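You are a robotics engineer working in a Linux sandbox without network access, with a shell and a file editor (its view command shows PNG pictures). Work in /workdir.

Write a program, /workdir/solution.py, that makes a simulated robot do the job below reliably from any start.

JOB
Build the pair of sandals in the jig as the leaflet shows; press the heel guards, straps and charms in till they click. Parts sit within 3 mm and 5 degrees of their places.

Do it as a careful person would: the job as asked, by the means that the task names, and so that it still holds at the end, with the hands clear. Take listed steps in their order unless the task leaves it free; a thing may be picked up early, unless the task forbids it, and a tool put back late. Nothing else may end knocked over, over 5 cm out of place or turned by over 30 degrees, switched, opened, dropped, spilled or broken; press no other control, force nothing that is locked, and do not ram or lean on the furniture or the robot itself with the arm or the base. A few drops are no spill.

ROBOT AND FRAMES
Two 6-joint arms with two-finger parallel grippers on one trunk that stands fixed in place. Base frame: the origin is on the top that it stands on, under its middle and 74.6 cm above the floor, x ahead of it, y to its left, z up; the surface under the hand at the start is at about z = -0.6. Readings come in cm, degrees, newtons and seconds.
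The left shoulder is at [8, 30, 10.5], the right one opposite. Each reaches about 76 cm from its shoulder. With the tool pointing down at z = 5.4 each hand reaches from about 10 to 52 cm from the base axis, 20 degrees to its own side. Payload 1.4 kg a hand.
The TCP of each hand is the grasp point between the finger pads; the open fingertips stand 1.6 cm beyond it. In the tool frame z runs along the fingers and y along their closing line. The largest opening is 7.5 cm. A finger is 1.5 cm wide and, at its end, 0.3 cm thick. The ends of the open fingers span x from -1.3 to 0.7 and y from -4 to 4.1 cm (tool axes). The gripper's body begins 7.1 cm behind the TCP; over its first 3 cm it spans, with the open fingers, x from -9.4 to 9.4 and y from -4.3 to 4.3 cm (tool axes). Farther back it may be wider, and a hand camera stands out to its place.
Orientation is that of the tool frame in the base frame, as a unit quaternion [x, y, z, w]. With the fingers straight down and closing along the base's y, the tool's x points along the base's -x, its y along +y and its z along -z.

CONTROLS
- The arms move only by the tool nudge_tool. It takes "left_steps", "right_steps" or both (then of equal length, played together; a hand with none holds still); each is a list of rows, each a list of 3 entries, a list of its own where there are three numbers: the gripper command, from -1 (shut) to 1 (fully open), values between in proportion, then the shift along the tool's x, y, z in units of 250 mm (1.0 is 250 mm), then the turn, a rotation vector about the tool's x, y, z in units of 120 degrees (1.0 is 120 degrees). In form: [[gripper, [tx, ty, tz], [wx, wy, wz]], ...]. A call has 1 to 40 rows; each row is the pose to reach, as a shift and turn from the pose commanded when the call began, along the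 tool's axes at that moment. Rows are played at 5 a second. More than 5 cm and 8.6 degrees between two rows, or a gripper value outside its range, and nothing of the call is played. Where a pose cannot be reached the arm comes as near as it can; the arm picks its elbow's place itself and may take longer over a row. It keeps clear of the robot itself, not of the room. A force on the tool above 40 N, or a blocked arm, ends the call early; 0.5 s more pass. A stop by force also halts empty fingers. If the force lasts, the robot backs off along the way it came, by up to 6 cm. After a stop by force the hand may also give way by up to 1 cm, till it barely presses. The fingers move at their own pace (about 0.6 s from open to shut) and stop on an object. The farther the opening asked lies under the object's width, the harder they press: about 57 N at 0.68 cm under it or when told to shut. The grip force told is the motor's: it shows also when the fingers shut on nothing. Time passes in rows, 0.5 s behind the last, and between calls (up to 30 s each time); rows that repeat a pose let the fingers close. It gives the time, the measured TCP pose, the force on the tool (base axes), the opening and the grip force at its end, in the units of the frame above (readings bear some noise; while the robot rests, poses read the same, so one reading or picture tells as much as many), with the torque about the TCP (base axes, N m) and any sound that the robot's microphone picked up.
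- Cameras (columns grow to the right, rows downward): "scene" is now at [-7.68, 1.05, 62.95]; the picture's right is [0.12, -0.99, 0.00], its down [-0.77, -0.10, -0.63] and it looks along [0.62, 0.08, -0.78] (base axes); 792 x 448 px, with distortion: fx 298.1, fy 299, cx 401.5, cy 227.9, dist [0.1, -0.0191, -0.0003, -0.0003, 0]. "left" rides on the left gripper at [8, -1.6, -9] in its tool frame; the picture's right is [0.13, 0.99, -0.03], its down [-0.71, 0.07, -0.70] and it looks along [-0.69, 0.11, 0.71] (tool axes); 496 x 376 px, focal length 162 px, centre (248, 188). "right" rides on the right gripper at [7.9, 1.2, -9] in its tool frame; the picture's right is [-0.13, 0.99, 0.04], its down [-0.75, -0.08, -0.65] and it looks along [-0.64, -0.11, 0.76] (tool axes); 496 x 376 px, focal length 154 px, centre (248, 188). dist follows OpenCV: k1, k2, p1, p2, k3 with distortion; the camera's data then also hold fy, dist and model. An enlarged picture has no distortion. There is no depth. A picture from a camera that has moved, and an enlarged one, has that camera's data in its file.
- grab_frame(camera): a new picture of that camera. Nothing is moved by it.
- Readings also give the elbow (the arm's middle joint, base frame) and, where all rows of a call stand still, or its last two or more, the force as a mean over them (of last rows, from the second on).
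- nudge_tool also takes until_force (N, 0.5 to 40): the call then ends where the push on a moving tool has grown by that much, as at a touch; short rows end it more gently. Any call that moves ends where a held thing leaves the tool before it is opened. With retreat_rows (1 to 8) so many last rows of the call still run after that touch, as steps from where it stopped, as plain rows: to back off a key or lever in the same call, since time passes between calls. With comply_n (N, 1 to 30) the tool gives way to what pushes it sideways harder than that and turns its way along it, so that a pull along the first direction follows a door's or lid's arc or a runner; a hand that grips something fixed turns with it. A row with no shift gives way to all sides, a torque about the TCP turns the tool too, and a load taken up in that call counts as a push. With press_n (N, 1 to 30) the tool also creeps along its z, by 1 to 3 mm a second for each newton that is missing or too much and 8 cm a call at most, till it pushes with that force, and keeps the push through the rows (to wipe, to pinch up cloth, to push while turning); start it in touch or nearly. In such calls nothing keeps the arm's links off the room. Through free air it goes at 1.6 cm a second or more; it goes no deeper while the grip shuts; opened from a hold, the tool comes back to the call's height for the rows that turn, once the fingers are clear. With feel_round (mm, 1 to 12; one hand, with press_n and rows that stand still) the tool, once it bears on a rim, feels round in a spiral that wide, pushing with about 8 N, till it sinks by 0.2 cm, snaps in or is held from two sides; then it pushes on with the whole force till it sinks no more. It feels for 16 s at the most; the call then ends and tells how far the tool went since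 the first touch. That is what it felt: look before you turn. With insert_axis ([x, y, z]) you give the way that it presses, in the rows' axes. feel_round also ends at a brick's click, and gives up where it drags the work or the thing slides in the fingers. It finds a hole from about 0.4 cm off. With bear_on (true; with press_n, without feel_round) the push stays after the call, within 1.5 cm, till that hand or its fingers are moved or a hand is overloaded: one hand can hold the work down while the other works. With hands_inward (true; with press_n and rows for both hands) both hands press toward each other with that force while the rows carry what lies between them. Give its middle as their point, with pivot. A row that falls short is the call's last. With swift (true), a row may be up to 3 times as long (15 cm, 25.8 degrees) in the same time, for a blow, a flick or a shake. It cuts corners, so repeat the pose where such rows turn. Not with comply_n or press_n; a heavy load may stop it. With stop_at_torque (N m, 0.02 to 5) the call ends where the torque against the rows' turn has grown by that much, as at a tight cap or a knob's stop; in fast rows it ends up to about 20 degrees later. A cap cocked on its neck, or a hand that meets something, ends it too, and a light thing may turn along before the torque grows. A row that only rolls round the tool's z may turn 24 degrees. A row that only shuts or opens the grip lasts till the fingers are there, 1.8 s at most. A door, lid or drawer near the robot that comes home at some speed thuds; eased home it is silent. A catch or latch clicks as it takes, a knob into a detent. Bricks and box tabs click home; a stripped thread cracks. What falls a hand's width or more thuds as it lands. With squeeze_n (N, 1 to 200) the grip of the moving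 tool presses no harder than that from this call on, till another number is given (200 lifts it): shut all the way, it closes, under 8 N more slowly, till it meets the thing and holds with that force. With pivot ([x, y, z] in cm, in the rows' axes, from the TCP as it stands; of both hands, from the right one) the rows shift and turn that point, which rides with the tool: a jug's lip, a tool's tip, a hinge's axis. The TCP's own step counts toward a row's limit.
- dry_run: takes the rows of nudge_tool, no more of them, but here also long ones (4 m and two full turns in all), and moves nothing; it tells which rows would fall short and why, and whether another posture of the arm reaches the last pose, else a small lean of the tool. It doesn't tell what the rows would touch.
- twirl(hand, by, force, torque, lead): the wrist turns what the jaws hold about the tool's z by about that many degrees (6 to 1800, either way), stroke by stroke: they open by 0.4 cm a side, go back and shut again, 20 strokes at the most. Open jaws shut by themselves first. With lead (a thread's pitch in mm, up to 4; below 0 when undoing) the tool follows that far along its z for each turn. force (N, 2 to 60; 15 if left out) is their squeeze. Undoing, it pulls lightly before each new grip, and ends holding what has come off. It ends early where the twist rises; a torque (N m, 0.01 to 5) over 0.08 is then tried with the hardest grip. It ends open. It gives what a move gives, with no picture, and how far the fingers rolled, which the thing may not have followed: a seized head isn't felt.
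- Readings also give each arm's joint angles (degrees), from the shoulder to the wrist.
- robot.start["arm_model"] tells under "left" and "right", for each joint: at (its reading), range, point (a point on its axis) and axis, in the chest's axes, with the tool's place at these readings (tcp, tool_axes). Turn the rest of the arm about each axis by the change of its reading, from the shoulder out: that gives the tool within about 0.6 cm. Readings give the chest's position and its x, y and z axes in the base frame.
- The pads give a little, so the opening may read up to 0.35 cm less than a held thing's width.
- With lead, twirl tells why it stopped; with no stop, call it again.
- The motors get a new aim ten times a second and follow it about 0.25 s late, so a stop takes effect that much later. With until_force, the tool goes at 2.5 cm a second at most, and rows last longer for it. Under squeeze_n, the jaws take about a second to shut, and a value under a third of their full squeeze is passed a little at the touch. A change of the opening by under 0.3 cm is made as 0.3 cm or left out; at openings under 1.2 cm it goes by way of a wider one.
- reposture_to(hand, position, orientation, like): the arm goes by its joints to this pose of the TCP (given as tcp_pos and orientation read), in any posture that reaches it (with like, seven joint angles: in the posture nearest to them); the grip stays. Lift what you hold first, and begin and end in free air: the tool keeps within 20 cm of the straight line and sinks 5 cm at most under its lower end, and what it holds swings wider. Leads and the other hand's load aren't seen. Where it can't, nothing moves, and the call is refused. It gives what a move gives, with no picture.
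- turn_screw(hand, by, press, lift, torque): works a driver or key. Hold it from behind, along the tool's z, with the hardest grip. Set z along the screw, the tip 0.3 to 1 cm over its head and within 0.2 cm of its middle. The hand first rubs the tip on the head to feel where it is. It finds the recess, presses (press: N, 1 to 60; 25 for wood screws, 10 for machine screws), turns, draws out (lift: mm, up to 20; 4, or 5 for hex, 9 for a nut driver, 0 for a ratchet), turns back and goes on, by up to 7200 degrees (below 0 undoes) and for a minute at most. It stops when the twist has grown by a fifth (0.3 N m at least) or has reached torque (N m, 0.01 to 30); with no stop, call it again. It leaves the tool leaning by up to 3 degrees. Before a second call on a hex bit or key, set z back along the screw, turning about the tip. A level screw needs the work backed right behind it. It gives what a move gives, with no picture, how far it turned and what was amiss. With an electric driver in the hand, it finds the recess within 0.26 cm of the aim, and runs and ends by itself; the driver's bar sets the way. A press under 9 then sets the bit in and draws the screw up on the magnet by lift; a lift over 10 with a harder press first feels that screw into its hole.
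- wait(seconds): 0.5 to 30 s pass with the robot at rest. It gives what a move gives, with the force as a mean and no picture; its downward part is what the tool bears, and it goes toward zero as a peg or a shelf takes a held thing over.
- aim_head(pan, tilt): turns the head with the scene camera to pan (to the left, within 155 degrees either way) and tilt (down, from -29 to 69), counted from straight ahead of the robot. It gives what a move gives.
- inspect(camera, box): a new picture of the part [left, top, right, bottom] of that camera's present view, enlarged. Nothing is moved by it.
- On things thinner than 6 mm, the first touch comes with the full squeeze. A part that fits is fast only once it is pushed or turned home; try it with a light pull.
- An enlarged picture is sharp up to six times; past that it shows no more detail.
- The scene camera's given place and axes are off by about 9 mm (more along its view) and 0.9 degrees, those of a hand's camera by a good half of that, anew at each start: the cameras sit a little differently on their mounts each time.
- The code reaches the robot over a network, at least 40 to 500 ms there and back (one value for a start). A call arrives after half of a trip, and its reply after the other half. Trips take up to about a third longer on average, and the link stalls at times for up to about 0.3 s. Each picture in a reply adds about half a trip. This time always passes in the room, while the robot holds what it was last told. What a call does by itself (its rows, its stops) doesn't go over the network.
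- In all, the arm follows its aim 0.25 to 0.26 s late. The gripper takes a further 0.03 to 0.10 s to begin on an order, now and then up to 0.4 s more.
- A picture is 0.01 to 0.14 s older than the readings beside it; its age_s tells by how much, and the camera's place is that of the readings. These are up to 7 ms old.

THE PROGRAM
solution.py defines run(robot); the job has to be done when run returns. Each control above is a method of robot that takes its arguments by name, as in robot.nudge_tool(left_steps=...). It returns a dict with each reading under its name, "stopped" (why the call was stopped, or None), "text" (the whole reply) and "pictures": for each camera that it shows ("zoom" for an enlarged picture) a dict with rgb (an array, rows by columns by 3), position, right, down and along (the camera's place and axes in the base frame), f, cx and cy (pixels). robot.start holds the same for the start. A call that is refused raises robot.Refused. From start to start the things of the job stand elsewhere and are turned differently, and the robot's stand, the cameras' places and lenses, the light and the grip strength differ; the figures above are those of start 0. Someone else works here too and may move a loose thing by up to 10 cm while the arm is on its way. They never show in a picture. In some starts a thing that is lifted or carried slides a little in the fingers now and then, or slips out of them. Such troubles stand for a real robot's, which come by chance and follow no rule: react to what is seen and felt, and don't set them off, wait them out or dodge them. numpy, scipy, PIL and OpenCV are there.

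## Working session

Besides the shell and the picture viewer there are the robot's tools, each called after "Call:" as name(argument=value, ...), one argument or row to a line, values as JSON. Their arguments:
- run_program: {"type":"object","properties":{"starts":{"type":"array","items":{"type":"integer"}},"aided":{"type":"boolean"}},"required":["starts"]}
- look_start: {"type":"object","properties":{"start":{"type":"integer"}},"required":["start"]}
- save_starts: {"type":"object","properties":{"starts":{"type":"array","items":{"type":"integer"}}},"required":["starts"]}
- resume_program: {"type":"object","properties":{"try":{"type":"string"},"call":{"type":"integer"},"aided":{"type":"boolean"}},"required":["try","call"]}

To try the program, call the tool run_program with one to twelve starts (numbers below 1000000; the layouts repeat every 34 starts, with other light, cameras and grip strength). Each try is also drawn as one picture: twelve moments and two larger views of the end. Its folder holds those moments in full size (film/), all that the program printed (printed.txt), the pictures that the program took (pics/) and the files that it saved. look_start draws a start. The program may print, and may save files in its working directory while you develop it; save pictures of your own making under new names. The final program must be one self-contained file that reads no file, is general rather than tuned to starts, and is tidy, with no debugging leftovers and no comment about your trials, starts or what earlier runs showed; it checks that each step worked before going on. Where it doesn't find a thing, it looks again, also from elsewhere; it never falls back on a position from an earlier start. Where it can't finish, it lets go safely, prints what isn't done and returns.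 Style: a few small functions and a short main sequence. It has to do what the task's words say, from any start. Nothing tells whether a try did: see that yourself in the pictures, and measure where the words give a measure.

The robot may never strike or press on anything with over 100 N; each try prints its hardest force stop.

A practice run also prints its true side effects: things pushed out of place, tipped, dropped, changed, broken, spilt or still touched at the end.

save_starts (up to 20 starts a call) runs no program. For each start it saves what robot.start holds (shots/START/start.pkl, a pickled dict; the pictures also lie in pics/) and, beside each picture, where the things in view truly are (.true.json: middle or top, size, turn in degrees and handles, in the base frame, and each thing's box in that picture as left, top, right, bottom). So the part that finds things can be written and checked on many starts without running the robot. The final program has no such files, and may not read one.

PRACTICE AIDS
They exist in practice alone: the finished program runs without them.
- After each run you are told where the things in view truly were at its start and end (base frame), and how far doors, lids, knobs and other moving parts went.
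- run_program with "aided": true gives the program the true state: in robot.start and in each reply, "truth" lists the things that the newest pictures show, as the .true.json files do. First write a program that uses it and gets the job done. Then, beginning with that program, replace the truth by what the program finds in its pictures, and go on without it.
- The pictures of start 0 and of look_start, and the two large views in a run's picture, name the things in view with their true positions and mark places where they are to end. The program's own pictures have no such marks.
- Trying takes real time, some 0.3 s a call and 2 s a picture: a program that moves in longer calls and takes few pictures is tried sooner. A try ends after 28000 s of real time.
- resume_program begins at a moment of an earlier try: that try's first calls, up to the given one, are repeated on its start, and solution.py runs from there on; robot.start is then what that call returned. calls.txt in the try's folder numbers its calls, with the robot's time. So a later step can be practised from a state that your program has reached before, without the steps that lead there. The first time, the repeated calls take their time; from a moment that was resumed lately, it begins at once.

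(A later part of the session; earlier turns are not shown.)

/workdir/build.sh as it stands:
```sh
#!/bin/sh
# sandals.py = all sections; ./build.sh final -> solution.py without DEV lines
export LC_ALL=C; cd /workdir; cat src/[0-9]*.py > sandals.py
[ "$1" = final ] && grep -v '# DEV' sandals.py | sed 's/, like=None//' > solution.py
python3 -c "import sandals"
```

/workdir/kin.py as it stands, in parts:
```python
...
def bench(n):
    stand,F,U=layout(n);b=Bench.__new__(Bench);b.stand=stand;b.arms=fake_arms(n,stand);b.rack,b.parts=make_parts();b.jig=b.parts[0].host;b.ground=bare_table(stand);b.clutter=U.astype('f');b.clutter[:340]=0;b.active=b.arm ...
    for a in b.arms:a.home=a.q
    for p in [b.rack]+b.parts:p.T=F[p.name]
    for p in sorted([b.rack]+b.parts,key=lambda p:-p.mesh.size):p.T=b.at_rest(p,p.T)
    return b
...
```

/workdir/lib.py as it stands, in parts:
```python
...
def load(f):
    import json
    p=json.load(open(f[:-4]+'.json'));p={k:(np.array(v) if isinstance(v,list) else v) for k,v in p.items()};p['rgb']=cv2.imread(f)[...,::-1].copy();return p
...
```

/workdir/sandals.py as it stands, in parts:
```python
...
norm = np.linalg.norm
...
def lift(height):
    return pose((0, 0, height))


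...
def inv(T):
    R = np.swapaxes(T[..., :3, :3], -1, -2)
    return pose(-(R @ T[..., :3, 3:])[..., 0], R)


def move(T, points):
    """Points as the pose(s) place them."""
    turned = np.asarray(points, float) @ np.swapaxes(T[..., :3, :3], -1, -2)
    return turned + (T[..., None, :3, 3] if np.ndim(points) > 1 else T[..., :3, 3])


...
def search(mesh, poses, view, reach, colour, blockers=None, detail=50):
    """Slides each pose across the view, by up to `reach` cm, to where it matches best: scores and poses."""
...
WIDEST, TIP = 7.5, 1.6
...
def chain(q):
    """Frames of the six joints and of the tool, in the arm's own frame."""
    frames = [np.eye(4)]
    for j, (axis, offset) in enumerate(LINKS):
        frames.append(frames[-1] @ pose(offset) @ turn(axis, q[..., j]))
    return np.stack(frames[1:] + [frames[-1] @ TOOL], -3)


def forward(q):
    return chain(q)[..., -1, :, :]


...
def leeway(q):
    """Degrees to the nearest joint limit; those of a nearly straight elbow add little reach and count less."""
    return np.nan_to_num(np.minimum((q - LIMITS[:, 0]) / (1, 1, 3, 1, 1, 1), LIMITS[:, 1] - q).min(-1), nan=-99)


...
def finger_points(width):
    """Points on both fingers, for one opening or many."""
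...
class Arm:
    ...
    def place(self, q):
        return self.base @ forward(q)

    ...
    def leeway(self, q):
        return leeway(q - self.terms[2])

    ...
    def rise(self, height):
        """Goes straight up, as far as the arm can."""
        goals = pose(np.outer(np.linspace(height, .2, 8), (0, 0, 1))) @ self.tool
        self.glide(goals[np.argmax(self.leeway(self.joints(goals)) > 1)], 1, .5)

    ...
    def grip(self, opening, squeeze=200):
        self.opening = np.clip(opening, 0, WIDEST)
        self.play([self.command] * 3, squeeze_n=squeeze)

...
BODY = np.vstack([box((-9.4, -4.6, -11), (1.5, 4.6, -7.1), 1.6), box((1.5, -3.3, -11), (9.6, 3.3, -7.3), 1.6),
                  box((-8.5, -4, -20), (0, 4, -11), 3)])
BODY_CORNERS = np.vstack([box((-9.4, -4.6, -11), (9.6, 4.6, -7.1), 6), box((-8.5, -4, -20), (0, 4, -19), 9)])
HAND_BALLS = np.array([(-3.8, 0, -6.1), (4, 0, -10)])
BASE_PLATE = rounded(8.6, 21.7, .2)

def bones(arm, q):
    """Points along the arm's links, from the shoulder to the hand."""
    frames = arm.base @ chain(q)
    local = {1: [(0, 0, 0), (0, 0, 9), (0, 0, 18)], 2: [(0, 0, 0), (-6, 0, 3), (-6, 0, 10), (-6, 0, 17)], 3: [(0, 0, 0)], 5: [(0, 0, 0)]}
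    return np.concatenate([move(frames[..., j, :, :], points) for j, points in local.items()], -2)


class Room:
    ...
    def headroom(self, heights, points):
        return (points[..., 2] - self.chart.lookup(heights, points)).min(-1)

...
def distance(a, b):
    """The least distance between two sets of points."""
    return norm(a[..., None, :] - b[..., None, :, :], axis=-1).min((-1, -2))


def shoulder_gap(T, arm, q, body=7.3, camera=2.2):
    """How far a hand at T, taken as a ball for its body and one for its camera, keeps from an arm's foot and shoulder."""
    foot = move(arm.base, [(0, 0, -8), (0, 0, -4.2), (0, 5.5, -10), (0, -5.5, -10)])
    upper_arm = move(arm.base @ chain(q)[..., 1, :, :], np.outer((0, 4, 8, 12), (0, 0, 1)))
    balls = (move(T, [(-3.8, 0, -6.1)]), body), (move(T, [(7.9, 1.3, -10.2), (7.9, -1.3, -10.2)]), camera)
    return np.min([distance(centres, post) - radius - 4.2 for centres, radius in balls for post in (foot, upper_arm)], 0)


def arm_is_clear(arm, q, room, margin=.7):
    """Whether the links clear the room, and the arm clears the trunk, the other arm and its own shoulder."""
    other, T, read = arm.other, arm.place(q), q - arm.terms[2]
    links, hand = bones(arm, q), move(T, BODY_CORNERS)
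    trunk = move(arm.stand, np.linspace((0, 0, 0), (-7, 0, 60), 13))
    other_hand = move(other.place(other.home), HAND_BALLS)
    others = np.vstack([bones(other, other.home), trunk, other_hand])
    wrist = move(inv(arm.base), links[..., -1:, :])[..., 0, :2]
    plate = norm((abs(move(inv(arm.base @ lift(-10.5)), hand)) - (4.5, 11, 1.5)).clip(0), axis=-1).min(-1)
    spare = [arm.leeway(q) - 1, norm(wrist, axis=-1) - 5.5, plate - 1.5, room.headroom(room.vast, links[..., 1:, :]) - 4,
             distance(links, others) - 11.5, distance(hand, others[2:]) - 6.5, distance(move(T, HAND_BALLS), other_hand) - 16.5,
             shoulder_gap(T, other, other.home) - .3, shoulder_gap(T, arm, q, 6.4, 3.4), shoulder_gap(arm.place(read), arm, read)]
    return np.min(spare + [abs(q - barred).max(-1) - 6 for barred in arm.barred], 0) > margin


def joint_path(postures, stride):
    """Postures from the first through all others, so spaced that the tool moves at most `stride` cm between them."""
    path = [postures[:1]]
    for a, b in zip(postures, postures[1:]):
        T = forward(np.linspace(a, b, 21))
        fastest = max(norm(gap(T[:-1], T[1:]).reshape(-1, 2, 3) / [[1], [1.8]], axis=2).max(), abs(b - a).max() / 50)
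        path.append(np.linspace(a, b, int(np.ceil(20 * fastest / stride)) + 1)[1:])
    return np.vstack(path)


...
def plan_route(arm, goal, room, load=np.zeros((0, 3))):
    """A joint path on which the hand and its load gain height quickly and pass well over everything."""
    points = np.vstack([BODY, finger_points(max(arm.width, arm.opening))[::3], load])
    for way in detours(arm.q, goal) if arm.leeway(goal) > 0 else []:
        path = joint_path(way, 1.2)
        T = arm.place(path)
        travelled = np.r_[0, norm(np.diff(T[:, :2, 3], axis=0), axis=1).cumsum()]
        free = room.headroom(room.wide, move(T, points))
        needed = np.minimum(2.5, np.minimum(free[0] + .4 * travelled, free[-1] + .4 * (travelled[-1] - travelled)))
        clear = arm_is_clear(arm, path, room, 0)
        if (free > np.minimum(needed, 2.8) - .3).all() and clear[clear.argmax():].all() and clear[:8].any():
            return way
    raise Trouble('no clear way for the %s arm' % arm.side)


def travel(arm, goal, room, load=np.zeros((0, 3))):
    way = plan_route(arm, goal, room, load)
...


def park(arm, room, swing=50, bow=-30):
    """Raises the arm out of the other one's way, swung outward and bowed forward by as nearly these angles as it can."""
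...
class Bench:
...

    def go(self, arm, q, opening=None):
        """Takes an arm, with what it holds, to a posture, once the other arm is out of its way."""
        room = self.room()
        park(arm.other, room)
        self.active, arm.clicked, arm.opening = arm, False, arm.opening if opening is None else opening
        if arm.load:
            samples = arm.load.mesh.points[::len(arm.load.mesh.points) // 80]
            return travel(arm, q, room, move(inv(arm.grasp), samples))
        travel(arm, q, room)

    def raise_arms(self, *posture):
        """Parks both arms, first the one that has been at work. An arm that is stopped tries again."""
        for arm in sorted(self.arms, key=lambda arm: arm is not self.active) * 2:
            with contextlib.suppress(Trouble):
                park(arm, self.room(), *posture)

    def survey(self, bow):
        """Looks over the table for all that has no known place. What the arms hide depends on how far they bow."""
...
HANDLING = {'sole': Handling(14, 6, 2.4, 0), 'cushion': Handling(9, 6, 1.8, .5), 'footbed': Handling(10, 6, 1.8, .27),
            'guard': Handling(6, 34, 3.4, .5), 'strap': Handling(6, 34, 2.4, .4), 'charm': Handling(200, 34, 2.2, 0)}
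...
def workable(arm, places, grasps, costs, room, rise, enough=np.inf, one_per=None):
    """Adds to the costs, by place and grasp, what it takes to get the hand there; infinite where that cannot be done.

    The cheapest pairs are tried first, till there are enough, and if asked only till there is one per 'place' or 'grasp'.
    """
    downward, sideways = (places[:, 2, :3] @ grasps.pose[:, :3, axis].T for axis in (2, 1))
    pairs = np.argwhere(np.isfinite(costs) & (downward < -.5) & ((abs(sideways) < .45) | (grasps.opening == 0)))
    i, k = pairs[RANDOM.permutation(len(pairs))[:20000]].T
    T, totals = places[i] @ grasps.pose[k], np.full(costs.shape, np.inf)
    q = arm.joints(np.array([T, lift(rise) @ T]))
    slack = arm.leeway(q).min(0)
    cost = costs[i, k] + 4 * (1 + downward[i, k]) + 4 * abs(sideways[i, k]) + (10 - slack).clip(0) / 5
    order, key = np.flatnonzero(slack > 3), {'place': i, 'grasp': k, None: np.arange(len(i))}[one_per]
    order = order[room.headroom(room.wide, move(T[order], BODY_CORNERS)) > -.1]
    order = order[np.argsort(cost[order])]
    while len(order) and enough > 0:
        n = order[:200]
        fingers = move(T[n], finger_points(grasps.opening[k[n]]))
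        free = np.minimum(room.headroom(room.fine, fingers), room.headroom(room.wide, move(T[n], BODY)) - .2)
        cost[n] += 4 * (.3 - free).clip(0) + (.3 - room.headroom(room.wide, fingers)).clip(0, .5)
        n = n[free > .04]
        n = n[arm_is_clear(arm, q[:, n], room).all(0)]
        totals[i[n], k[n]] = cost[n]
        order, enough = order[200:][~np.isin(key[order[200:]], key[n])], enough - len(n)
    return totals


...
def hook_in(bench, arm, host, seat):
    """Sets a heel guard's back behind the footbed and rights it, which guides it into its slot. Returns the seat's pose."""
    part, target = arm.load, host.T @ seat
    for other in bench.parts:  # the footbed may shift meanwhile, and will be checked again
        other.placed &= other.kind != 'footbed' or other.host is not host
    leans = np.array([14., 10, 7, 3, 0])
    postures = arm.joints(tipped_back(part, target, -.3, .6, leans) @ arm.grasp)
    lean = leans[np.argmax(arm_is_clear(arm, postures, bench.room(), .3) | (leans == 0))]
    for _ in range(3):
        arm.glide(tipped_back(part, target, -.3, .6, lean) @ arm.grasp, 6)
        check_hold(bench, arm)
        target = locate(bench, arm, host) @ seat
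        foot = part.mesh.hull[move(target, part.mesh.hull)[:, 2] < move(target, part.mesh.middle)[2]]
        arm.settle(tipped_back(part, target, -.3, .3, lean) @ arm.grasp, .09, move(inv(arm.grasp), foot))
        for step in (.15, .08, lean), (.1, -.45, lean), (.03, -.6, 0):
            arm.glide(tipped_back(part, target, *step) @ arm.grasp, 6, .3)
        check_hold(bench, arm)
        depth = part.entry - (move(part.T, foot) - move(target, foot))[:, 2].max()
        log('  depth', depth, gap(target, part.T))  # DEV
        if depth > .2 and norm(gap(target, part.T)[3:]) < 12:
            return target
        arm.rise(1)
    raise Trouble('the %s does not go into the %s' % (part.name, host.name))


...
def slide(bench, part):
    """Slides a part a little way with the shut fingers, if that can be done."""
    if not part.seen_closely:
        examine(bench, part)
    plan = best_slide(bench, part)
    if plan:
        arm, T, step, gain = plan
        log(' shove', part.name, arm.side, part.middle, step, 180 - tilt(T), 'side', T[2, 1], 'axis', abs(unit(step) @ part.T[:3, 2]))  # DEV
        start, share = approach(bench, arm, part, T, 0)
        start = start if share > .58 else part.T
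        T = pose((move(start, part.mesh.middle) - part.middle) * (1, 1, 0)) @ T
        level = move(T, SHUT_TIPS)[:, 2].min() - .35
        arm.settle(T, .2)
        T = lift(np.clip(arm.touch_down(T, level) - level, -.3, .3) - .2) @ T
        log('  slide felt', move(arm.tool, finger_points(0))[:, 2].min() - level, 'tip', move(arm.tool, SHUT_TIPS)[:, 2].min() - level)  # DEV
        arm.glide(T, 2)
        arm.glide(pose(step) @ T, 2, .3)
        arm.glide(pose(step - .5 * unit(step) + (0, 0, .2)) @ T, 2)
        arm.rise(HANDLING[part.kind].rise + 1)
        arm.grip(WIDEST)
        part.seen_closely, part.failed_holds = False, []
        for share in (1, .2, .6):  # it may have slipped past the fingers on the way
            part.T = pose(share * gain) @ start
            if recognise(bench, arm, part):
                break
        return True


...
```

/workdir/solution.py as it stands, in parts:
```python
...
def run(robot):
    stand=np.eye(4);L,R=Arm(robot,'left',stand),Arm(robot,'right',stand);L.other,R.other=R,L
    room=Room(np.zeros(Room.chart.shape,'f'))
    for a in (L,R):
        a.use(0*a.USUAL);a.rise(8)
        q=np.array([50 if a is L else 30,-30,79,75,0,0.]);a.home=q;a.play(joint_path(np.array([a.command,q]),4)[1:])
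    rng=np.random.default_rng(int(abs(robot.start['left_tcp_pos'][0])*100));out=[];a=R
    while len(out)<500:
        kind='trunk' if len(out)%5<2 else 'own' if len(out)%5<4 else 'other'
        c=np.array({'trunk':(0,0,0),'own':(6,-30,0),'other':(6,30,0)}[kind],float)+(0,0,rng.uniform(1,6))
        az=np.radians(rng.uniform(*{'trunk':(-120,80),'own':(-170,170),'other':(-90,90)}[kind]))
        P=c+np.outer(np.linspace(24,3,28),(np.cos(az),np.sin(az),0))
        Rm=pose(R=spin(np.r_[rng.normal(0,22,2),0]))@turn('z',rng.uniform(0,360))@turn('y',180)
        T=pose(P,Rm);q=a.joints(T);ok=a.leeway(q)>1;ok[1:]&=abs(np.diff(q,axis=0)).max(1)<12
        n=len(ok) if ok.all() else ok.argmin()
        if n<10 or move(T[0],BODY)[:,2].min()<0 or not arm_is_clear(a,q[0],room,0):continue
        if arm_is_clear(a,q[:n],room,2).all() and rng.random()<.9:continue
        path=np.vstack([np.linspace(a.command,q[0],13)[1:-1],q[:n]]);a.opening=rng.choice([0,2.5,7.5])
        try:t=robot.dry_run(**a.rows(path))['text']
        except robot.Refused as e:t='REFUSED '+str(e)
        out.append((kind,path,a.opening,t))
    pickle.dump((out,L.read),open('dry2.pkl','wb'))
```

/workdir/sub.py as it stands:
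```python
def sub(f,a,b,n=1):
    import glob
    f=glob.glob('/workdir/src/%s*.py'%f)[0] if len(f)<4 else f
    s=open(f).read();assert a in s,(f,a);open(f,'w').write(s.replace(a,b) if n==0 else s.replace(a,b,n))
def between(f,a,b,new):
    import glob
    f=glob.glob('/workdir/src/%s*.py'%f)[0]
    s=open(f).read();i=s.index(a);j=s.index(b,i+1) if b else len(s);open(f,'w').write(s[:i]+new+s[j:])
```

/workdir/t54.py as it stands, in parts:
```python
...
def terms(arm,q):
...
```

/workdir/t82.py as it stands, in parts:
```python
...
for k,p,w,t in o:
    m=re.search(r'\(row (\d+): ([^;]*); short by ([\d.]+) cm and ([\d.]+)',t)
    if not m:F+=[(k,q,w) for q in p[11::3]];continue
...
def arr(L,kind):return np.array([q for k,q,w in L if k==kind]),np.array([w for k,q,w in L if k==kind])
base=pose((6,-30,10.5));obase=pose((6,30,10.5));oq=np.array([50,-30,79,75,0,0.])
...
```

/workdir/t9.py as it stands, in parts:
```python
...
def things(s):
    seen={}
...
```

```bash
cd /workdir && export OPENBLAS_NUM_THREADS=1 && cat > t83.py <<'E'
from t82 import *
import sys,time
rng=np.random.default_rng(int(sys.argv[1]))
Q=np.array([q for k,q,w in B]);kind=np.array([k for k,q,w in B]);Fr=base@chain(Q);T=Fr[:,-1];U=Fr[:,1];OU=(obase@chain(oq))[1]
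def seg(P,a,b):
    d=b-a;t=(((P-a)*d).sum(-1)/((d*d).sum(-1)+1e-9)).clip(0,1);return norm(P-a-t[...,None]*d,axis=-1)
def gaps(x,K):
    H=x[:4*K].reshape(K,4);y=x[4*K:];P=move(T,H[:,:3]);M=P.copy();M[...,1]=abs(M[...,1])-30
    g=[seg(M,np.array([6,-y[0],y[1]]),np.array([6,y[0],y[1]]))-y[2],seg(M,np.array([6,0,0]),np.array([6+y[3],0,y[4]]))-y[5],
       np.minimum(*[seg(P,move(u,[(y[6],0,0)]),move(u,[(y[7],0,26)])) for u in (U,OU)])-4,
       seg(P,np.array([y[8],0,0]),np.array([y[9],0,30]))-y[10],norm(P-(y[11],0,y[12]),axis=-1)-y[13]]
    return np.stack(g,-1)-H[:,3,None]
t0=time.time()
for K in (3,4,5,6):
    best=None
    for _ in range(8):
        H=np.c_[rng.uniform((-9,-3,-14),(9,3,0),(K,3)),np.full(K,3.)];H[0]=(-4,0,-7,6);H[1]=(8,1,-10,3)
        x0=np.r_[H.ravel(),6,0,4,0,8,4,0,0,0,-3,3,0,0,5]
        r=least_squares(lambda x:np.r_[gaps(x,K).min((1,2)),(x-x0)*.02],x0,loss='soft_l1',f_scale=.3,max_nfev=40)
        if best is None or r.cost<best.cost:best=r
    g=gaps(best.x,K);e=g.min((1,2))
    print(K,round(best.cost,1),best.x[:4*K].reshape(K,4).round(1).tolist(),best.x[4*K:],np.bincount(g.min(2).argmin(1)),np.bincount(g.min(1).argmin(1)),[np.percentile(e[kind==k],[0,5,95,100]) for k in ('own','other','trunk')],flush=True)
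E
(python3 t83.py 1 > /tmp/a.txt & python3 t83.py 2 > /tmp/b.txt; wait); cat /tmp/a.txt /tmp/b.txt | sed 's/array//g; s/  */ /g'
```

```text
3 105.0 [[-3.2, 0.1, -7.0, 6.7], [8.1, 1.9, -11.2, 1.7], [-0.1, 3.7, 1.1, 0.3]] [ 6.9 3.2 5. 1.2 8.7 5.3 1.1 -1.5 5. -8.6 2. -0.9 1.7 7. ] [529 169 136] [241 67 200 94 232] [([-2.9, -1.6, 1. , 2.6]), ([-3.8, -2.2, 1.2, 2.2]), ([-2.6, -1.4, 1.6, 3.4])]
4 104.8 [[-3.3, 0.0, -7.1, 6.7], [8.1, 1.9, -11.2, 1.7], [1.6, 0.6, -6.8, 2.2], [-0.4, 3.4, -0.1, 1.2]] [ 7.2 2.7 5. 1.1 8.7 5.4 1.1 -1.4 4.8 -8.2 2. -0.9 2.1 6.8] [481 169 0 184] [230 69 208 85 242] [([-2.6, -1.5, 1. , 2.8]), ([-3.8, -1.9, 1.4, 2.3]), ([-2.6, -1.3, 1.7, 3.5])]
5 104.2 [[-3.3, 0.0, -7.1, 6.7], [8.1, 1.9, -11.2, 1.7], [-0.5, 3.4, -0.1, 1.2], [-3.4, 1.6, -14.1, 2.9], [-1.0, -0.8, -7.3, 3.0]] [ 7.1 2.6 5.1 1.1 8.7 5.5 1.2 -1.4 4.3 -7.6 2. -0.8 2. 6.8] [477 169 184 4] [234 67 206 74 253] [([-2.6, -1.5, 0.9, 2.8]), ([-3.8, -2. , 1.3, 2.3]), ([-2.5, -1.2, 1.7, 3.6])]
6 104.1 [[-3.3, 0.0, -7.1, 6.7], [8.1, 1.9, -11.2, 1.7], [0.8, -1.3, -4.5, 1.3], [-5.1, -1.1, -6.4, 3.0], [-0.5, 3.4, -0.1, 1.2], [-4.7, -0.0, -16.2, 3.2]] [ 7.1 2.7 5. 1.1 8.7 5.4 1.2 -1.4 4.3 -7.6 2. -0.8 2. 6.8] [478 169 0 0 183 4] [231 67 209 73 254] [([-2.6, -1.5, 1. , 2.8]), ([-3.8, -2. , 1.4, 2.3]), ([-2.5, -1.3, 1.7, 3.5])]
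3 104.8 [[-3.3, 0.0, -7.1, 6.7], [8.1, 1.9, -11.2, 1.7], [-0.4, 3.4, -0.1, 1.2]] [ 7.1 2.7 5. 1.1 8.8 5.4 1.1 -1.4 4.7 -8.2 2. -0.8 2.1 6.7] [481 169 184] [230 69 208 85 242] [([-2.5, -1.5, 1. , 2.8]), ([-3.7, -1.9, 1.4, 2.3]), ([-2.6, -1.3, 1.7, 3.5])]
4 99.5 [[-3.5, -0.2, -7.2, 6.6], [8.2, 1.9, -11.1, 1.7], [-0.3, 4.5, -5.0, 1.8], [-0.3, 3.7, 1.3, 0.3]] [ 6.9 2.8 5.1 1.4 9.1 5. 1.1 -1.9 5.7 -10.1 2. -4.1 0.6 9.6] [413 169 107 145] [236 65 206 231 96] [([-2.4, -1.4, 1.1, 3. ]), ([-3.8, -2. , 1.4, 2.3]), ([-2.5, -1.2, 1.5, 2.9])]
5 86.6 [[-0.8, 3.5, -1.3, 2.1], [5.9, 0.7, -12.1, 1.3], [-3.9, 0.4, -8.0, 6.6], [8.1, 2.0, -11.3, 1.6], [-0.8, -3.8, -1.2, 1.9]] [ 6.8 4.1 4.4 1.3 9.9 5.2 1.3 -1.6 3.9 -6.5 1.9 -2.1 2.7 7.3] [220 6 339 160 109] [237 75 193 67 262] [([-2.4, -1.2, 1. , 1.6]), ([-3.1, -1.4, 1.3, 1.9]), ([-2.2, -1.2, 1.3, 2.7])]
6 83.6 [[-3.7, 0.5, -8.1, 6.7], [8.2, 1.9, -11.4, 1.6], [-0.6, 3.5, -0.4, 1.6], [-0.6, -3.9, -0.5, 1.4], [-6.0, -4.7, -3.7, 1.1], [8.2, 4.5, -8.2, -1.5]] [ 6.8 3.5 4.6 1.5 9.4 5. 1.1 -1.3 3.6 -6.5 2. -0.5 3.2 5.9] [357 153 190 104 23 7] [238 79 189 77 251] [([-2.7, -1.3, 1. , 1.8]), ([-3. , -1.3, 1.1, 1.9]), ([-1.9, -1.2, 1.2, 4.6])]
```

```bash
cd /workdir && export OPENBLAS_NUM_THREADS=1 && cat > t84.py <<'E'
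from t82 import *
import sys,time
rng=np.random.default_rng(int(sys.argv[1]))
Q=np.array([q for k,q,w in B]);W=np.array([w for k,q,w in B]);kind=np.array([k for k,q,w in B]);Fr=base@chain(Q);T=Fr[:,-1];U=Fr[:,1];OU=(obase@chain(oq))[1]
near=np.where((kind=='other')[:,None,None],obase,base);UU=np.where((kind=='other')[:,None,None],OU,U);L1=np.where((kind=='other')[:,None,None],(obase@chain(oq))[0],Fr[:,0])
def seg(P,a,b):
    d=b-a;t=(((P-a)*d).sum(-1)/((d*d).sum(-1)+1e-9)).clip(0,1);return norm(P-a-t[...,None]*d,axis=-1)
def bx(P,c,h):return norm((abs(P-c)-h).clip(0),axis=-1)
iN,iU,iL=inv(near@lift(-10.5))@T,inv(UU)@T,inv(L1)@T
def gaps(x,K):
    H=x[:4*K].reshape(K,4);H=np.vstack([H,H[1:]*(1,-1,1,1)]);y=x[4*K:];p=H[:,:3];P=move(T,p)
    g=[bx(move(iN,p),(y[0],0,0),y[1:4])-y[4],bx(move(iL,p),(y[5],0,y[6]),y[7:10])-y[10],bx(move(iU,p),(y[11],0,13),y[12:15])-y[15],
       seg(P,np.array([y[16],0,0]),np.array([y[17],0,30]))-y[18],bx(P,(y[19],0,0),y[20:23])-y[23]]
    return np.stack(g,-1)-H[:,3,None]
for K in (3,4,5,6):
    best=None
    for _ in range(5):
        H=np.c_[rng.uniform((-9,0,-14),(3,5,0),(K,3)),np.full(K,2.)];H[1]=(-4,1,-8,5);H[0]=(8,1.5,-10,2);H[2]=(0,3.7,0,1)
        x0=np.r_[H.ravel(),0,3,9,2,2, 1,-1,1,1,1,4, 0,.5,.5,13,3, 0,-3,3, 0,1,1,2,4]
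        r=least_squares(lambda x:np.r_[gaps(x,K).min((1,2)),(x-x0)*.03],x0,loss='soft_l1',f_scale=.3,max_nfev=40)
        if best is None or r.cost<best.cost:best=r
    g=gaps(best.x,K);e=g.min((1,2))
    print(K,round(best.cost,1),best.x[:4*K].reshape(K,4).round(1).tolist(),best.x[4*K:],np.bincount(g.min(2).argmin(1)),np.bincount(g.min(1).argmin(1)),[np.percentile(e[kind==k],[0,5,95,100]) for k in ('own','other','trunk')],flush=True)
E
(python3 t84.py 1 > /tmp/a.txt & python3 t84.py 2 > /tmp/b.txt; wait); cat /tmp/a.txt /tmp/b.txt | sed 's/array//g; s/  */ /g' | sort -k2 -n | head -4
```

```text
6 49.2 [[8.3, 2.0, -11.3, 2.2], [-7.5, 4.5, -6.6, 3.1], [-0.6, 3.6, 0.1, 1.9], [-0.5, 5.1, -6.6, 2.3], [0.1, 5.0, -3.8, 1.5], [-6.0, 0.0, -17.4, 3.9]] [ 0.1 0.3 7.2 4.4 3.3 1.8 -1.5 -0.2 3.3 0.9 2.2 0.3 0.2 -0.2 13.3 3.7 3.9 -7.7 1.5 -3.5 2.2 -0.6 2.4 6.3] [174 140 163 74 50 4 65 80 50 30 4] [251 49 203 99 232] [([-2.3, -0.6, 0.4, 1. ]), ([-1.6, -0.9, 1.1, 2.2]), ([-2. , -0.8, 0.7, 8.1])]
5 51.0 [[8.3, 2.0, -11.3, 2.6], [-5.2, 0.0, -9.5, 5.6], [-0.5, 3.6, -0.0, 2.3], [-0.2, 5.1, -5.6, 2.5], [-7.5, 4.7, -6.4, 3.2]] [ 0.1 0.2 7. 4.5 3.1 1.6 -1.4 -2. -0.2 -0.5 5.8 0.3 -0.6 -0.7 13.1 4.2 4. -7.6 1.2 -3.6 2.3 -0.6 2.3 5.9] [169 11 171 111 141 15 85 71 60] [254 67 182 98 233] [([-2.4, -0.7, 0.5, 2.2]), ([-1.7, -0.8, 0.9, 2.1]), ([-2. , -0.7, 0.7, 8. ])]
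6 52.1 [[8.5, 2.0, -11.4, 2.9], [-6.3, 3.3, -7.4, 5.0], [-0.5, 3.6, -0.0, 2.8], [-7.8, -2.6, -10.9, -0.0], [-9.0, 5.9, -6.2, 2.1], [-0.2, 5.1, -5.7, 2.9]] [ 0.1 0.5 7.2 4.6 2.3 1.8 -0.8 -2.7 -1.1 -1. 6.5 0.3 0.6 0. 12.7 2.5 3.7 -7.6 0.9 -3.8 2.5 -0.6 2.3 5.5] [168 93 177 0 59 106 52 87 0 20 72] [253 132 118 99 232] [([-2. , -0.6, 0.5, 3.5]), ([-2.2, -0.7, 0.9, 1.8]), ([-2. , -0.8, 0.7, 7.7])]
4 54.5 [[8.4, 2.0, -11.4, 2.8], [-7.4, 4.3, -7.0, 4.0], [-0.6, 3.6, -0.1, 2.7], [-0.3, 5.1, -5.8, 3.0]] [ 0.1 0.2 7. 4.6 2.8 1.9 -0.6 -2.6 -0.9 -0.6 6.2 0.3 0.6 0. 12.5 2.6 3.8 -7.5 0.9 -3.7 2. -0.7 2.3 5.9] [169 144 175 114 72 88 72] [251 142 110 92 239] [([-2.3, -0.7, 0.5, 4.5]), ([-1.7, -0.9, 1. , 1.9]), ([-2. , -0.8, 0.8, 8.1])]
```

```bash
cd /workdir && python3 - <<'E'
s=open('solution.py').read()
s=s.replace("out=[];a=R","out=[];a=R;a.grip(0)").replace("a.opening=rng.choice([0,2.5,7.5])","rng.choice([0,2.5,7.5])").replace("<500","<400")
open('solution.py','w').write(s)
E
```

```text
(no output)
```

Call:
run_program(
  starts=[7],
)

```text
start 7: the program ran to its end; ended at 74 s after 407 calls; force stops 0; side effects: none; picture: runs/055_start7/film.png
truly, at the start (base frame, cm): left-foot sandal sole middle [29.0, 44.7, 0.3], turned 100.0 degrees; round heel cushion middle [23.6, -0.7, -0.4], turned 90.0 degrees; square toe cushion middle [17.6, 22.0, -0.4], turned -73.0 degrees; left-foot footbed middle [20.5, 35.2, -0.3], turned -113.0 degrees; right-foot sandal sole middle [38.3, -39.3, 0.3], turned 128.0 degrees; round heel cushion middle [21.3, -27.7, -0.4], turned 146.0 degrees; square toe cushion middle [25.6, -15.0, -0.4], turned -42.0 degrees; right-foot footbed middle [38.4, -20.1, -0.3], turned -78.0 degrees; orange heel guard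 middle [14.5, -5.2, 0.3], turned -178.0 degrees; orange sandal strap middle [32.0, 24.3, 1.6], turned 178.0 degrees; yellow star charm middle [18.6, 17.5, 0.0], turned -152.0 degrees; blue ball charm middle [24.0, 20.9, 0.0], turned 92.0 degrees; white cloud charm middle [42.0, -18.4, 0.7], turned -133.0 degrees; teal heel guard middle [19.0, 10.6, 0.3], turned -50.0 degrees; teal sandal strap middle [52.1, -23.1, 1.6], turned -21.0 degrees; purple flower charm middle [46.2, -11.2, 0.0], turned -169.0 degrees
truly, at the end (base frame, cm): left-foot sandal sole middle [29.0, 44.7, 0.3], turned 100.0 degrees; round heel cushion middle [23.6, -0.7, -0.4], turned 90.0 degrees; square toe cushion middle [17.6, 22.0, -0.4], turned -73.0 degrees; left-foot footbed middle [20.5, 35.2, -0.3], turned -113.0 degrees; right-foot sandal sole middle [38.3, -39.3, 0.3], turned 128.0 degrees; round heel cushion middle [21.3, -27.7, -0.4], turned 146.0 degrees; square toe cushion middle [25.6, -15.0, -0.4], turned -42.0 degrees; right-foot footbed middle [38.4, -20.1, -0.3], turned -78.0 degrees; orange heel guard middle [14.5, -5.2, 0.3], turned -178.0 degrees; orange sandal strap middle [32.0, 24.3, 1.6], turned 178.0 degrees; yellow star charm middle [18.6, 17.5, 0.0], turned -152.0 degrees; blue ball charm middle [24.0, 20.9, 0.0], turned 92.0 degrees; white cloud charm middle [42.0, -18.4, 0.7], turned -133.0 degrees; teal heel guard middle [19.0, 10.6, 0.3], turned -50.0 degrees; teal sandal strap middle [52.1, -23.1, 1.6], turned -21.0 degrees; purple flower charm middle [46.2, -11.2, 0.0], turned -169.0 degrees
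```

```bash
cd /workdir && export OPENBLAS_NUM_THREADS=1 && python3 - <<'E'
import pickle,re,numpy as np
a,b=(pickle.load(open('/workdir/runs/%s_start7/dry2.pkl'%n,'rb'))[0] for n in ('054','055'))
def edge(t):
    m=re.search(r'\(row (\d+): ([^;]*); short by ([\d.]+) cm',t);return int(m[1])*.78-float(m[3]) if m else np.nan
d=np.array([edge(y[3])-edge(x[3]) for x,y in zip(a,b) if x[1].shape==y[1].shape and np.allclose(x[1][12:],y[1][12:])])
print(len(d),np.nanpercentile(d,[0,5,25,50,75,95,100]).round(1))
E
```

```text
400 [-2.7 -1.1  0.   1.3  3.   4.3 18. ]
```

```bash
cd /workdir && export OPENBLAS_NUM_THREADS=1 && sed -i "s#^o=sum.*#o=[(k,p,w,t) for n,w in (('054_start7',7.5),('054_start13',7.5),('055_start7',0)) for k,p,_,t in pickle.load(open('/workdir/runs/%s/dry2.pkl'%n,'rb'))[0]]#" t82.py && cat > t85.py <<'E'
from t82 import *
import sys,time
rng=np.random.default_rng(int(sys.argv[1]))
Q=np.array([q for k,q,w in B]);W=np.array([w for k,q,w in B]);kind=np.array([k for k,q,w in B]);Fr=base@chain(Q);T=Fr[:,-1];U=Fr[:,1];OU=(obase@chain(oq))[1]
near=np.where((kind=='other')[:,None,None],obase,base);UU=np.where((kind=='other')[:,None,None],OU,U)
def seg(P,a,b):
    a,b=np.array(a),np.array(b);d=b-a;t=(((P-a)*d).sum(-1)/((d*d).sum(-1)+1e-9)).clip(0,1);return norm(P-a-t[...,None]*d,axis=-1)
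def bx(P,c,h):return norm((abs(P-c)-h).clip(0),axis=-1)
iN,iU=inv(near@lift(-10.5))@T,inv(UU)@T
def gaps(x,C):
    K=len(C);H=x[:4*K].reshape(K,4);y=x[4*K:];p=H[:,:3]+np.outer(W/2,C)[...,None]*(0,1,0);p=np.concatenate([p,p[:,1:]*(1,-1,1)],1);r=np.r_[H[:,3],H[1:,3]]
    mv=lambda M:p@np.swapaxes(M[:,:3,:3],1,2)+M[:,None,:3,3]
    P=mv(T)
    g=[bx(mv(iN),(0,0,0),y[0:3])-y[3],norm(mv(iU),axis=-1)-y[4],seg(mv(iU),(0,0,0),(0,0,26))-3,
       seg(P,[y[5],0,0],[y[6],0,30])-y[7],seg(P,[y[8],0,0],[y[8],0,y[9]])-y[10]]
    return np.stack(g,-1)-r[:,None]
for C in ([0,0,1,1,1],[0,0,1,1,1,0],[0,0,1,1,1,-1],[0,0,1,1,1,-1,0]):
    best=None;K=len(C)
    for _ in range(6):
        H=np.c_[rng.uniform((-9,0,-14),(3,7,-5),(K,3)),np.full(K,2.)];H[:5]=[(8.4,2,-11.4,2.8),(-5,2,-9,4),(-.6,0,0,2.7),(-.3,1.3,-5.8,3),(-7.4,.8,-6.5,3.5)];H+=rng.normal(0,.4,H.shape)
        x0=np.r_[H.ravel(),.5,7,4.5,2.8, 5, 3.8,-7.5,1, -2,2.3,6]
        r=least_squares(lambda x:np.r_[gaps(x,C).min((1,2)),(x-x0)*.03],x0,loss='soft_l1',f_scale=.3,max_nfev=40)
        if best is None or r.cost<best.cost:best=r
    g=gaps(best.x,C);e=g.min((1,2))
    print(K,round(best.cost,1),C,best.x[:4*K].reshape(K,4).round(1).tolist(),best.x[4*K:],np.bincount(g.min(2).argmin(1)),np.bincount(g.min(1).argmin(1)),[np.percentile(e[kind==k],[1,5,95,99]) for k in ('own','other','trunk')],flush=True)
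E
(python3 t85.py 1 > /tmp/a.txt & python3 t85.py 2 > /tmp/b.txt; wait); cat /tmp/a.txt /tmp/b.txt | sed 's/array//g; s/  */ /g' | sort -k2 -n | head -5
```

```text
7 90.7 [0, 0, 1, 1, 1, -1, 0] [[8.4, 1.9, -10.8, 2.9], [-6.3, 1.1, -9.6, 5.0], [-0.5, 0.0, -0.0, 2.6], [-0.3, 1.4, -5.8, 2.9], [-7.7, 1.1, -6.1, 3.4], [-1.3, 2.2, -7.9, 3.5], [0.5, 1.9, -11.1, 1.8]] [ 0.4 7.1 4.5 2.6 3.6 3.9 -8.1 0.9 -1.1 2.6 5.1] [259 35 243 119 171 41 6 26 107 77 74 17 5] [349 260 99 179 293] [([-1.4, -0.7, 0.5, 0.8]), ([-1.5, -1. , 1.2, 1.8]), ([-1.2, -0.7, 0.8, 2.9])]
6 91.3 [0, 0, 1, 1, 1, -1] [[8.4, 1.9, -10.9, 2.9], [-5.8, 0.4, -9.3, 5.7], [-0.5, -0.0, 0.0, 2.6], [-0.3, 1.3, -5.8, 3.0], [-7.7, 1.1, -6.2, 3.4], [-0.9, 3.2, -7.9, 2.6]] [ 0.4 7. 4.6 2.6 3.6 3.9 -8. 0.9 -1.2 2.6 5.1] [260 41 196 123 172 36 28 151 83 74 16] [352 255 101 169 303] [([-1.4, -0.7, 0.5, 0.9]), ([-1.5, -1.1, 1.2, 1.8]), ([-1.3, -0.8, 0.8, 2.9])]
6 91.4 [0, 0, 1, 1, 1, 0] [[8.4, 1.9, -10.8, 2.9], [-5.8, -0.3, -9.3, 5.6], [-0.5, -0.0, -0.1, 2.6], [-0.3, 1.5, -5.9, 2.8], [-7.7, 1.1, -6.1, 3.4], [-0.8, 3.1, -7.8, 2.6]] [ 0.5 7.1 4.6 2.6 3.6 4. -8. 0.9 -1.2 2.6 5.2] [260 28 198 121 174 35 39 155 78 73 19] [355 256 97 167 305] [([-1.5, -0.7, 0.6, 0.9]), ([-1.5, -1. , 1.2, 1.8]), ([-1.2, -0.7, 0.8, 2.9])]
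6 91.5 [0, 0, 1, 1, 1, -1] [[8.3, 1.9, -10.7, 2.9], [-5.8, 0.5, -9.4, 5.4], [-0.5, -0.0, -0.1, 2.6], [-0.3, 1.4, -5.9, 2.9], [-7.7, 1.1, -6.2, 3.4], [-0.9, 3.3, -7.9, 2.4]] [ 0.5 7.1 4.6 2.6 3.7 4.1 -8. 0.9 -1.2 2.7 5.2] [262 35 198 122 177 32 28 155 81 74 16] [354 264 90 168 304] [([-1.4, -0.7, 0.6, 0.9]), ([-1.5, -1. , 1.2, 1.8]), ([-1.3, -0.8, 0.8, 2.8])]
7 91.5 [0, 0, 1, 1, 1, -1, 0] [[8.3, 2.0, -10.7, 2.9], [-2.1, 1.2, -8.3, 4.7], [-0.5, -0.0, -0.0, 2.6], [-0.3, 1.3, -5.8, 2.9], [-7.6, 1.0, -6.2, 3.5], [-7.0, 4.8, -6.3, 0.5], [-7.1, 1.9, -10.8, 4.1]] [ 0.5 7.1 4.5 2.6 3.6 4. -8. 0.8 -1.2 2.8 5.2] [260 51 197 123 175 4 18 29 152 74 73 2 22] [351 258 99 147 325] [([-1.5, -0.7, 0.6, 0.8]), ([-1.5, -1. , 1.3, 1.9]), ([-1.2, -0.8, 0.9, 2.8])]
```

```bash
cd /workdir && export OPENBLAS_NUM_THREADS=1 && cat > e.py <<'E'
from sub import *
sub('6_',"HAND_BALLS = np.array([(-3.8, 0, -6.1), (4, 0, -10)])\n",
"""# The right hand as the balls that the robot keeps clear of itself: place, radius, and shift in y for each cm of opening
HAND_BALLS = np.array([(8.4, 1.9, -10.8, 2.9, 0), (-5.8, 0, -9.3, 5.8, 0), *((x, y * side, z, radius, shift * side) for side in (-1, 1)
                      for x, y, z, radius, shift in ((-.8, 3.1, -7.8, 2.6, 0), (-.5, 0, 0, 2.6, .5), (-.3, 1.4, -5.9, 2.9, .5), (-7.7, 1.1, -6.1, 3.4, .5)))])
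FOOT_BALLS = np.array([(0, y, z, 3) for y in np.linspace(-7.1, 7.1, 7) for z in (-9, -6)])
UPPER_ARM_BALLS = np.array([(0, 0, z, 3.2 if z else 3.6) for z in range(0, 27, 3)])
TRUNK_BALLS = np.vstack([(-1.2, 0, 2.6, 5.2), np.linspace((0, 0, 6, 1.4), (-7, 0, 60, 1.4), 19)])
""")
between('6_','def shoulder_gap(','def joint_path(','''def self_gap(arm, q, opening):
    """How far the hand keeps from the trunk and from both arms' feet and upper arms, as the robot reckons it."""
    read, other = q - arm.terms[2], arm.other
    hand = move(arm.place(read), HAND_BALLS[:, :3] + np.multiply.outer(opening, HAND_BALLS[:, 4:] * (0, 1, 0)))
    pieces = [(arm.base, FOOT_BALLS, 0), (arm.base @ chain(read)[..., 1, :, :], UPPER_ARM_BALLS, 0), (arm.stand, TRUNK_BALLS, .3),
              (other.base, FOOT_BALLS, .8), (other.base @ chain(other.home)[1], UPPER_ARM_BALLS, .8)]
    gaps = [norm(hand[..., None, :] - move(T, balls[:, :3])[..., None, :, :], axis=-1) - balls[:, 3] - doubt for T, balls, doubt in pieces]
    return (np.concatenate(gaps, -1).min(-1) - HAND_BALLS[:, 3]).min(-1)


def arm_is_clear(arm, q, room, opening=WIDEST, margin=.7):
    """Whether the links clear the room, and the arm clears the trunk, the other arm and its own shoulder."""
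    other, T, links = arm.other, arm.place(q), bones(arm, q)
    hand, other_hand = (move(place, [(-3.8, 0, -6.1), (4, 0, -10)]) for place in (T, other.place(other.home)))
    other_arm = np.vstack([bones(other, other.home), other_hand])
    wrist = move(inv(arm.base), links[..., -1:, :])[..., 0, :2]
    spare = [arm.leeway(q) - 1, norm(wrist, axis=-1) - 5.5, room.headroom(room.vast, links[..., 1:, :]) - 4,
             distance(links, other_arm) - 11.5, distance(links, move(arm.stand, TRUNK_BALLS[:, :3])) - 8.5,
             distance(move(T, BODY_CORNERS), other_arm[2:]) - 6.5, distance(hand, other_hand) - 16.5, self_gap(arm, q, opening) - .4]
    return np.min(spare + [abs(q - barred).max(-1) - 6 for barred in arm.barred], 0) > margin


''')
sub('6_',"""    points = np.vstack([BODY, finger_points(max(arm.width, arm.opening))[::3], load])
""","""    opening = max(arm.width, arm.opening)
    points = np.vstack([BODY, finger_points(opening)[::3], load])
""")
sub('6_',"arm_is_clear(arm, path, room, 0)","arm_is_clear(arm, path, room, opening, 0)")
sub('8_',"arm_is_clear(arm, q[:, n], room).all(0)","arm_is_clear(arm, q[:, n], room, grasps.opening[k[n]]).all(0)")
sub('9_',"arm_is_clear(arm, postures, bench.room(), .3)","arm_is_clear(arm, postures, bench.room(), arm.width, .3)")
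between('7_','    def go(self, arm, q, opening=None):','    def raise_arms(','''    def go(self, arm, q, opening=None):
        """Takes an arm, with what it holds, to a posture, once the other arm is out of its way."""
        room = self.room()
        park(arm.other, room)
        self.active, arm.clicked = arm, False
        if arm.load:
            samples = arm.load.mesh.points[::len(arm.load.mesh.points) // 80]
            return travel(arm, q, room, move(inv(arm.grasp), samples))
        cramped = self_gap(arm, np.array([arm.q, q]), WIDEST).min() < 2
        if cramped:  # open fingers take up more room
            arm.grip(min(opening, arm.opening))
            travel(arm, q, room)
            return arm.grip(opening)
        arm.opening = opening
        travel(arm, q, room)

''')
sub('9_',"""        arm.rise(HANDLING[part.kind].rise + 1)
        arm.grip(WIDEST)
""","""        arm.rise(HANDLING[part.kind].rise + 1)
        arm.grip(next((width for width in (WIDEST, 5, 2.5) if self_gap(arm, arm.q, width) > 1), 0))
""")
E
python3 e.py && ./build.sh && grep -n "shoulder_gap\|arm_is_clear" src/*.py | cut -c1-150 && cat > t86.py <<'E'
from t82 import *
a.terms=np.zeros((5,6));a.other=b;b.home=oq;a.stand=np.eye(4);a.place=lambda q:base@forward(q)
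for k in 'own','other','trunk':
    q,w=arr(B,k);g=self_gap(a,q,w);d=distance(bones(a,q),TRUNK_BALLS[:,:3]);print(k,np.percentile(g,[1,5,50,95,99,100]),'links',d.min().round(1),d[g>1.5])
E
python3 t86.py; ./K "1 18 8 9 10" "0 4 23 30"
```

```text
src/6_moves.py:91:def arm_is_clear(arm, q, room, opening=WIDEST, margin=.7):
src/6_moves.py:134:        clear = arm_is_clear(arm, path, room, opening, 0)
src/6_moves.py:151:        if arm_is_clear(arm, q, room) and room.headroom(room.wide, move(arm.place(q), np.vstack([BODY, (0, 0, TIP)]))) > 2:
src/6_moves.py:172:    good = arm_is_clear(arm, q, room) & (room.headroom(room.wide, move(T, np.vstack([BODY, finger_points(WIDEST)]))) > 1.5)
src/8_grasps.py:117:        n = n[arm_is_clear(arm, q[:, n], room, grasps.opening[k[n]]).all(0)]
src/9_skills.py:288:    lean = leans[np.argmax(arm_is_clear(arm, postures, bench.room(), arm.width, .3) | (leans == 0))]
own [-1.7 -0.8 -0.1  0.4  0.8  2.6] links 10.5 [30.9 30.9]
other [-2.4 -2.  -0.8  0.4  0.9  1.6] links 7.5 [10.7]
trunk [-1.8 -1.3 -0.3  0.5  1.6  2.7] links 3.7 [11.5 10.  11.6 10.8  4.5 11.5]
1 46s 33 moves [1 shove left sole] FAIL right footbed: {'nohand it'} [1 shove right footbed]
18 89s 36 moves FAIL teal guard: {'the it is not where it was seen', 'LOST it'} [1 shove teal guard]
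8 41s 34 moves [1 shove left sole]
9 31s 32 moves [1 shove left sole]
10 27s 27 moves 
0 37s 29 moves [1 shove right footbed]
4 29s 30 moves [1 shove left sole]
23 40s 31 moves FAIL left square: {'nohand it'}
30 39s 32 moves [1 shove left sole] [1 shove left square]
```

```bash
cd /workdir && export OPENBLAS_NUM_THREADS=1 && cat > e.py <<'E'
from sub import *
sub('6_','''def arm_is_clear(arm, q, room, opening=WIDEST, margin=.7):
    """Whether the links clear the room, and the arm clears the trunk, the other arm and its own shoulder."""''','''def arm_is_clear(arm, q, room, margin=.7):
    """Whether the links clear the room and the trunk, and the arm clears the other arm."""''')
sub('6_',", self_gap(arm, q, opening) - .4]","]")
sub('6_',"""    points = np.vstack([BODY, finger_points(opening)[::3], load])
""","""    points = np.vstack([BODY, finger_points(opening)[::3], load])
    least_gap = min(1, *self_gap(arm, np.array([arm.q, goal]), opening)) - .25
""")
sub('6_',"arm_is_clear(arm, path, room, opening, 0)","arm_is_clear(arm, path, room, 0) & (self_gap(arm, path, opening) > least_gap)")
sub('6_',"""    good = arm_is_clear(arm, q, room) & (room.headroom(room.wide, move(T, np.vstack([BODY, finger_points(WIDEST)]))) > 1.5)
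""","""    free = room.headroom(room.wide, move(T, np.vstack([BODY, finger_points(WIDEST)])))
    good = arm_is_clear(arm, q, room) & (np.minimum(free, self_gap(arm, q, WIDEST)) > 1.5)
""")
sub('8_',"""        n = n[arm_is_clear(arm, q[:, n], room, grasps.opening[k[n]]).all(0)]
""","""        from_itself = self_gap(arm, q[:, n], grasps.opening[k[n]]).min(0)
        cost[n] += 10 * (1.2 - from_itself).clip(0)
        n = n[arm_is_clear(arm, q[:, n], room).all(0) & (from_itself > 0)]
""")
sub('9_',"arm_is_clear(arm, postures, bench.room(), arm.width, .3) | (leans == 0)","arm_is_clear(arm, postures, bench.room(), .3) & (self_gap(arm, postures, arm.width) > .7) | (leans == 0)")
E
python3 e.py && ./build.sh && ./K "1 18" "23 8" -v | grep -v "aside"; python3 -m cProfile -s tottime kin.py 9 | head -16 | cut -c1-120
```

```text
 shove white cloud right [ 2 -0 0] [0 5 0 ] 24 side 0 axis 0
 shove right footbed right [ 21 -30 0] [-3 -0 0 ] 9 side 0 axis 0
TROUBLE right footbed no hand gets at the right footbed
TROUBLE right footbed no hand gets at the right footbed
TROUBLE right footbed no hand gets at the right footbed
1 44s 33 moves [1 shove left sole] FAIL right footbed: {'nohand it'} [1 shove right footbed]
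TROUBLE teal guard the teal heel guard is not where it was seen
TROUBLE teal guard LOST teal heel guard
TROUBLE teal guard LOST teal heel guard
TROUBLE orange strap no clear way for the left arm
TROUBLE orange strap no clear way for the left arm
18 43s 32 moves FAIL teal guard: {'the it is not where it was seen', 'LOST it'} (orange strap no clear way for the left arm)
 shove left square cushion left [ -4 -21 0] [8 0 0 ] 31 side 0 axis 0
23 29s 29 moves [1 shove left square]
 shove white cloud left [15 17 0] [ 4 -7 0 ] 31 side 0 axis 0
8 40s 33 moves [1 shove left sole]
9 37s 32 moves [1 shove left sole]
         15859296 function calls (15839251 primitive calls) in 37.903 seconds

   Ordered by: internal time

   ncalls  tottime  percall  cumtime  percall filename:lineno(function)
   157691    6.448    0.000    6.448    0.000 {method 'reduce' of 'numpy.ufunc' objects}
    54606    3.168    0.000    3.332    0.000 sandals.py:68(move)
   604045    3.037    0.000    3.087    0.000 sandals.py:916(cells)
     1903    2.123    0.001    6.384    0.003 sandals.py:1204(self_gap)
     7208    1.676    0.000    4.376    0.001 sandals.py:1199(distance)
     5291    1.513    0.000    6.008    0.001 sandals.py:1172(stamp)
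   180281    1.397    0.000    1.791    0.000 sandals.py:34(turn)
   591890    1.130    0.000    3.985    0.000 sandals.py:927(paint)
     6864    0.927    0.000    4.782    0.001 sandals.py:923(lookup)
       49    0.904    0.018    3.353    0.068 sandals.py:1643(deepened)
```

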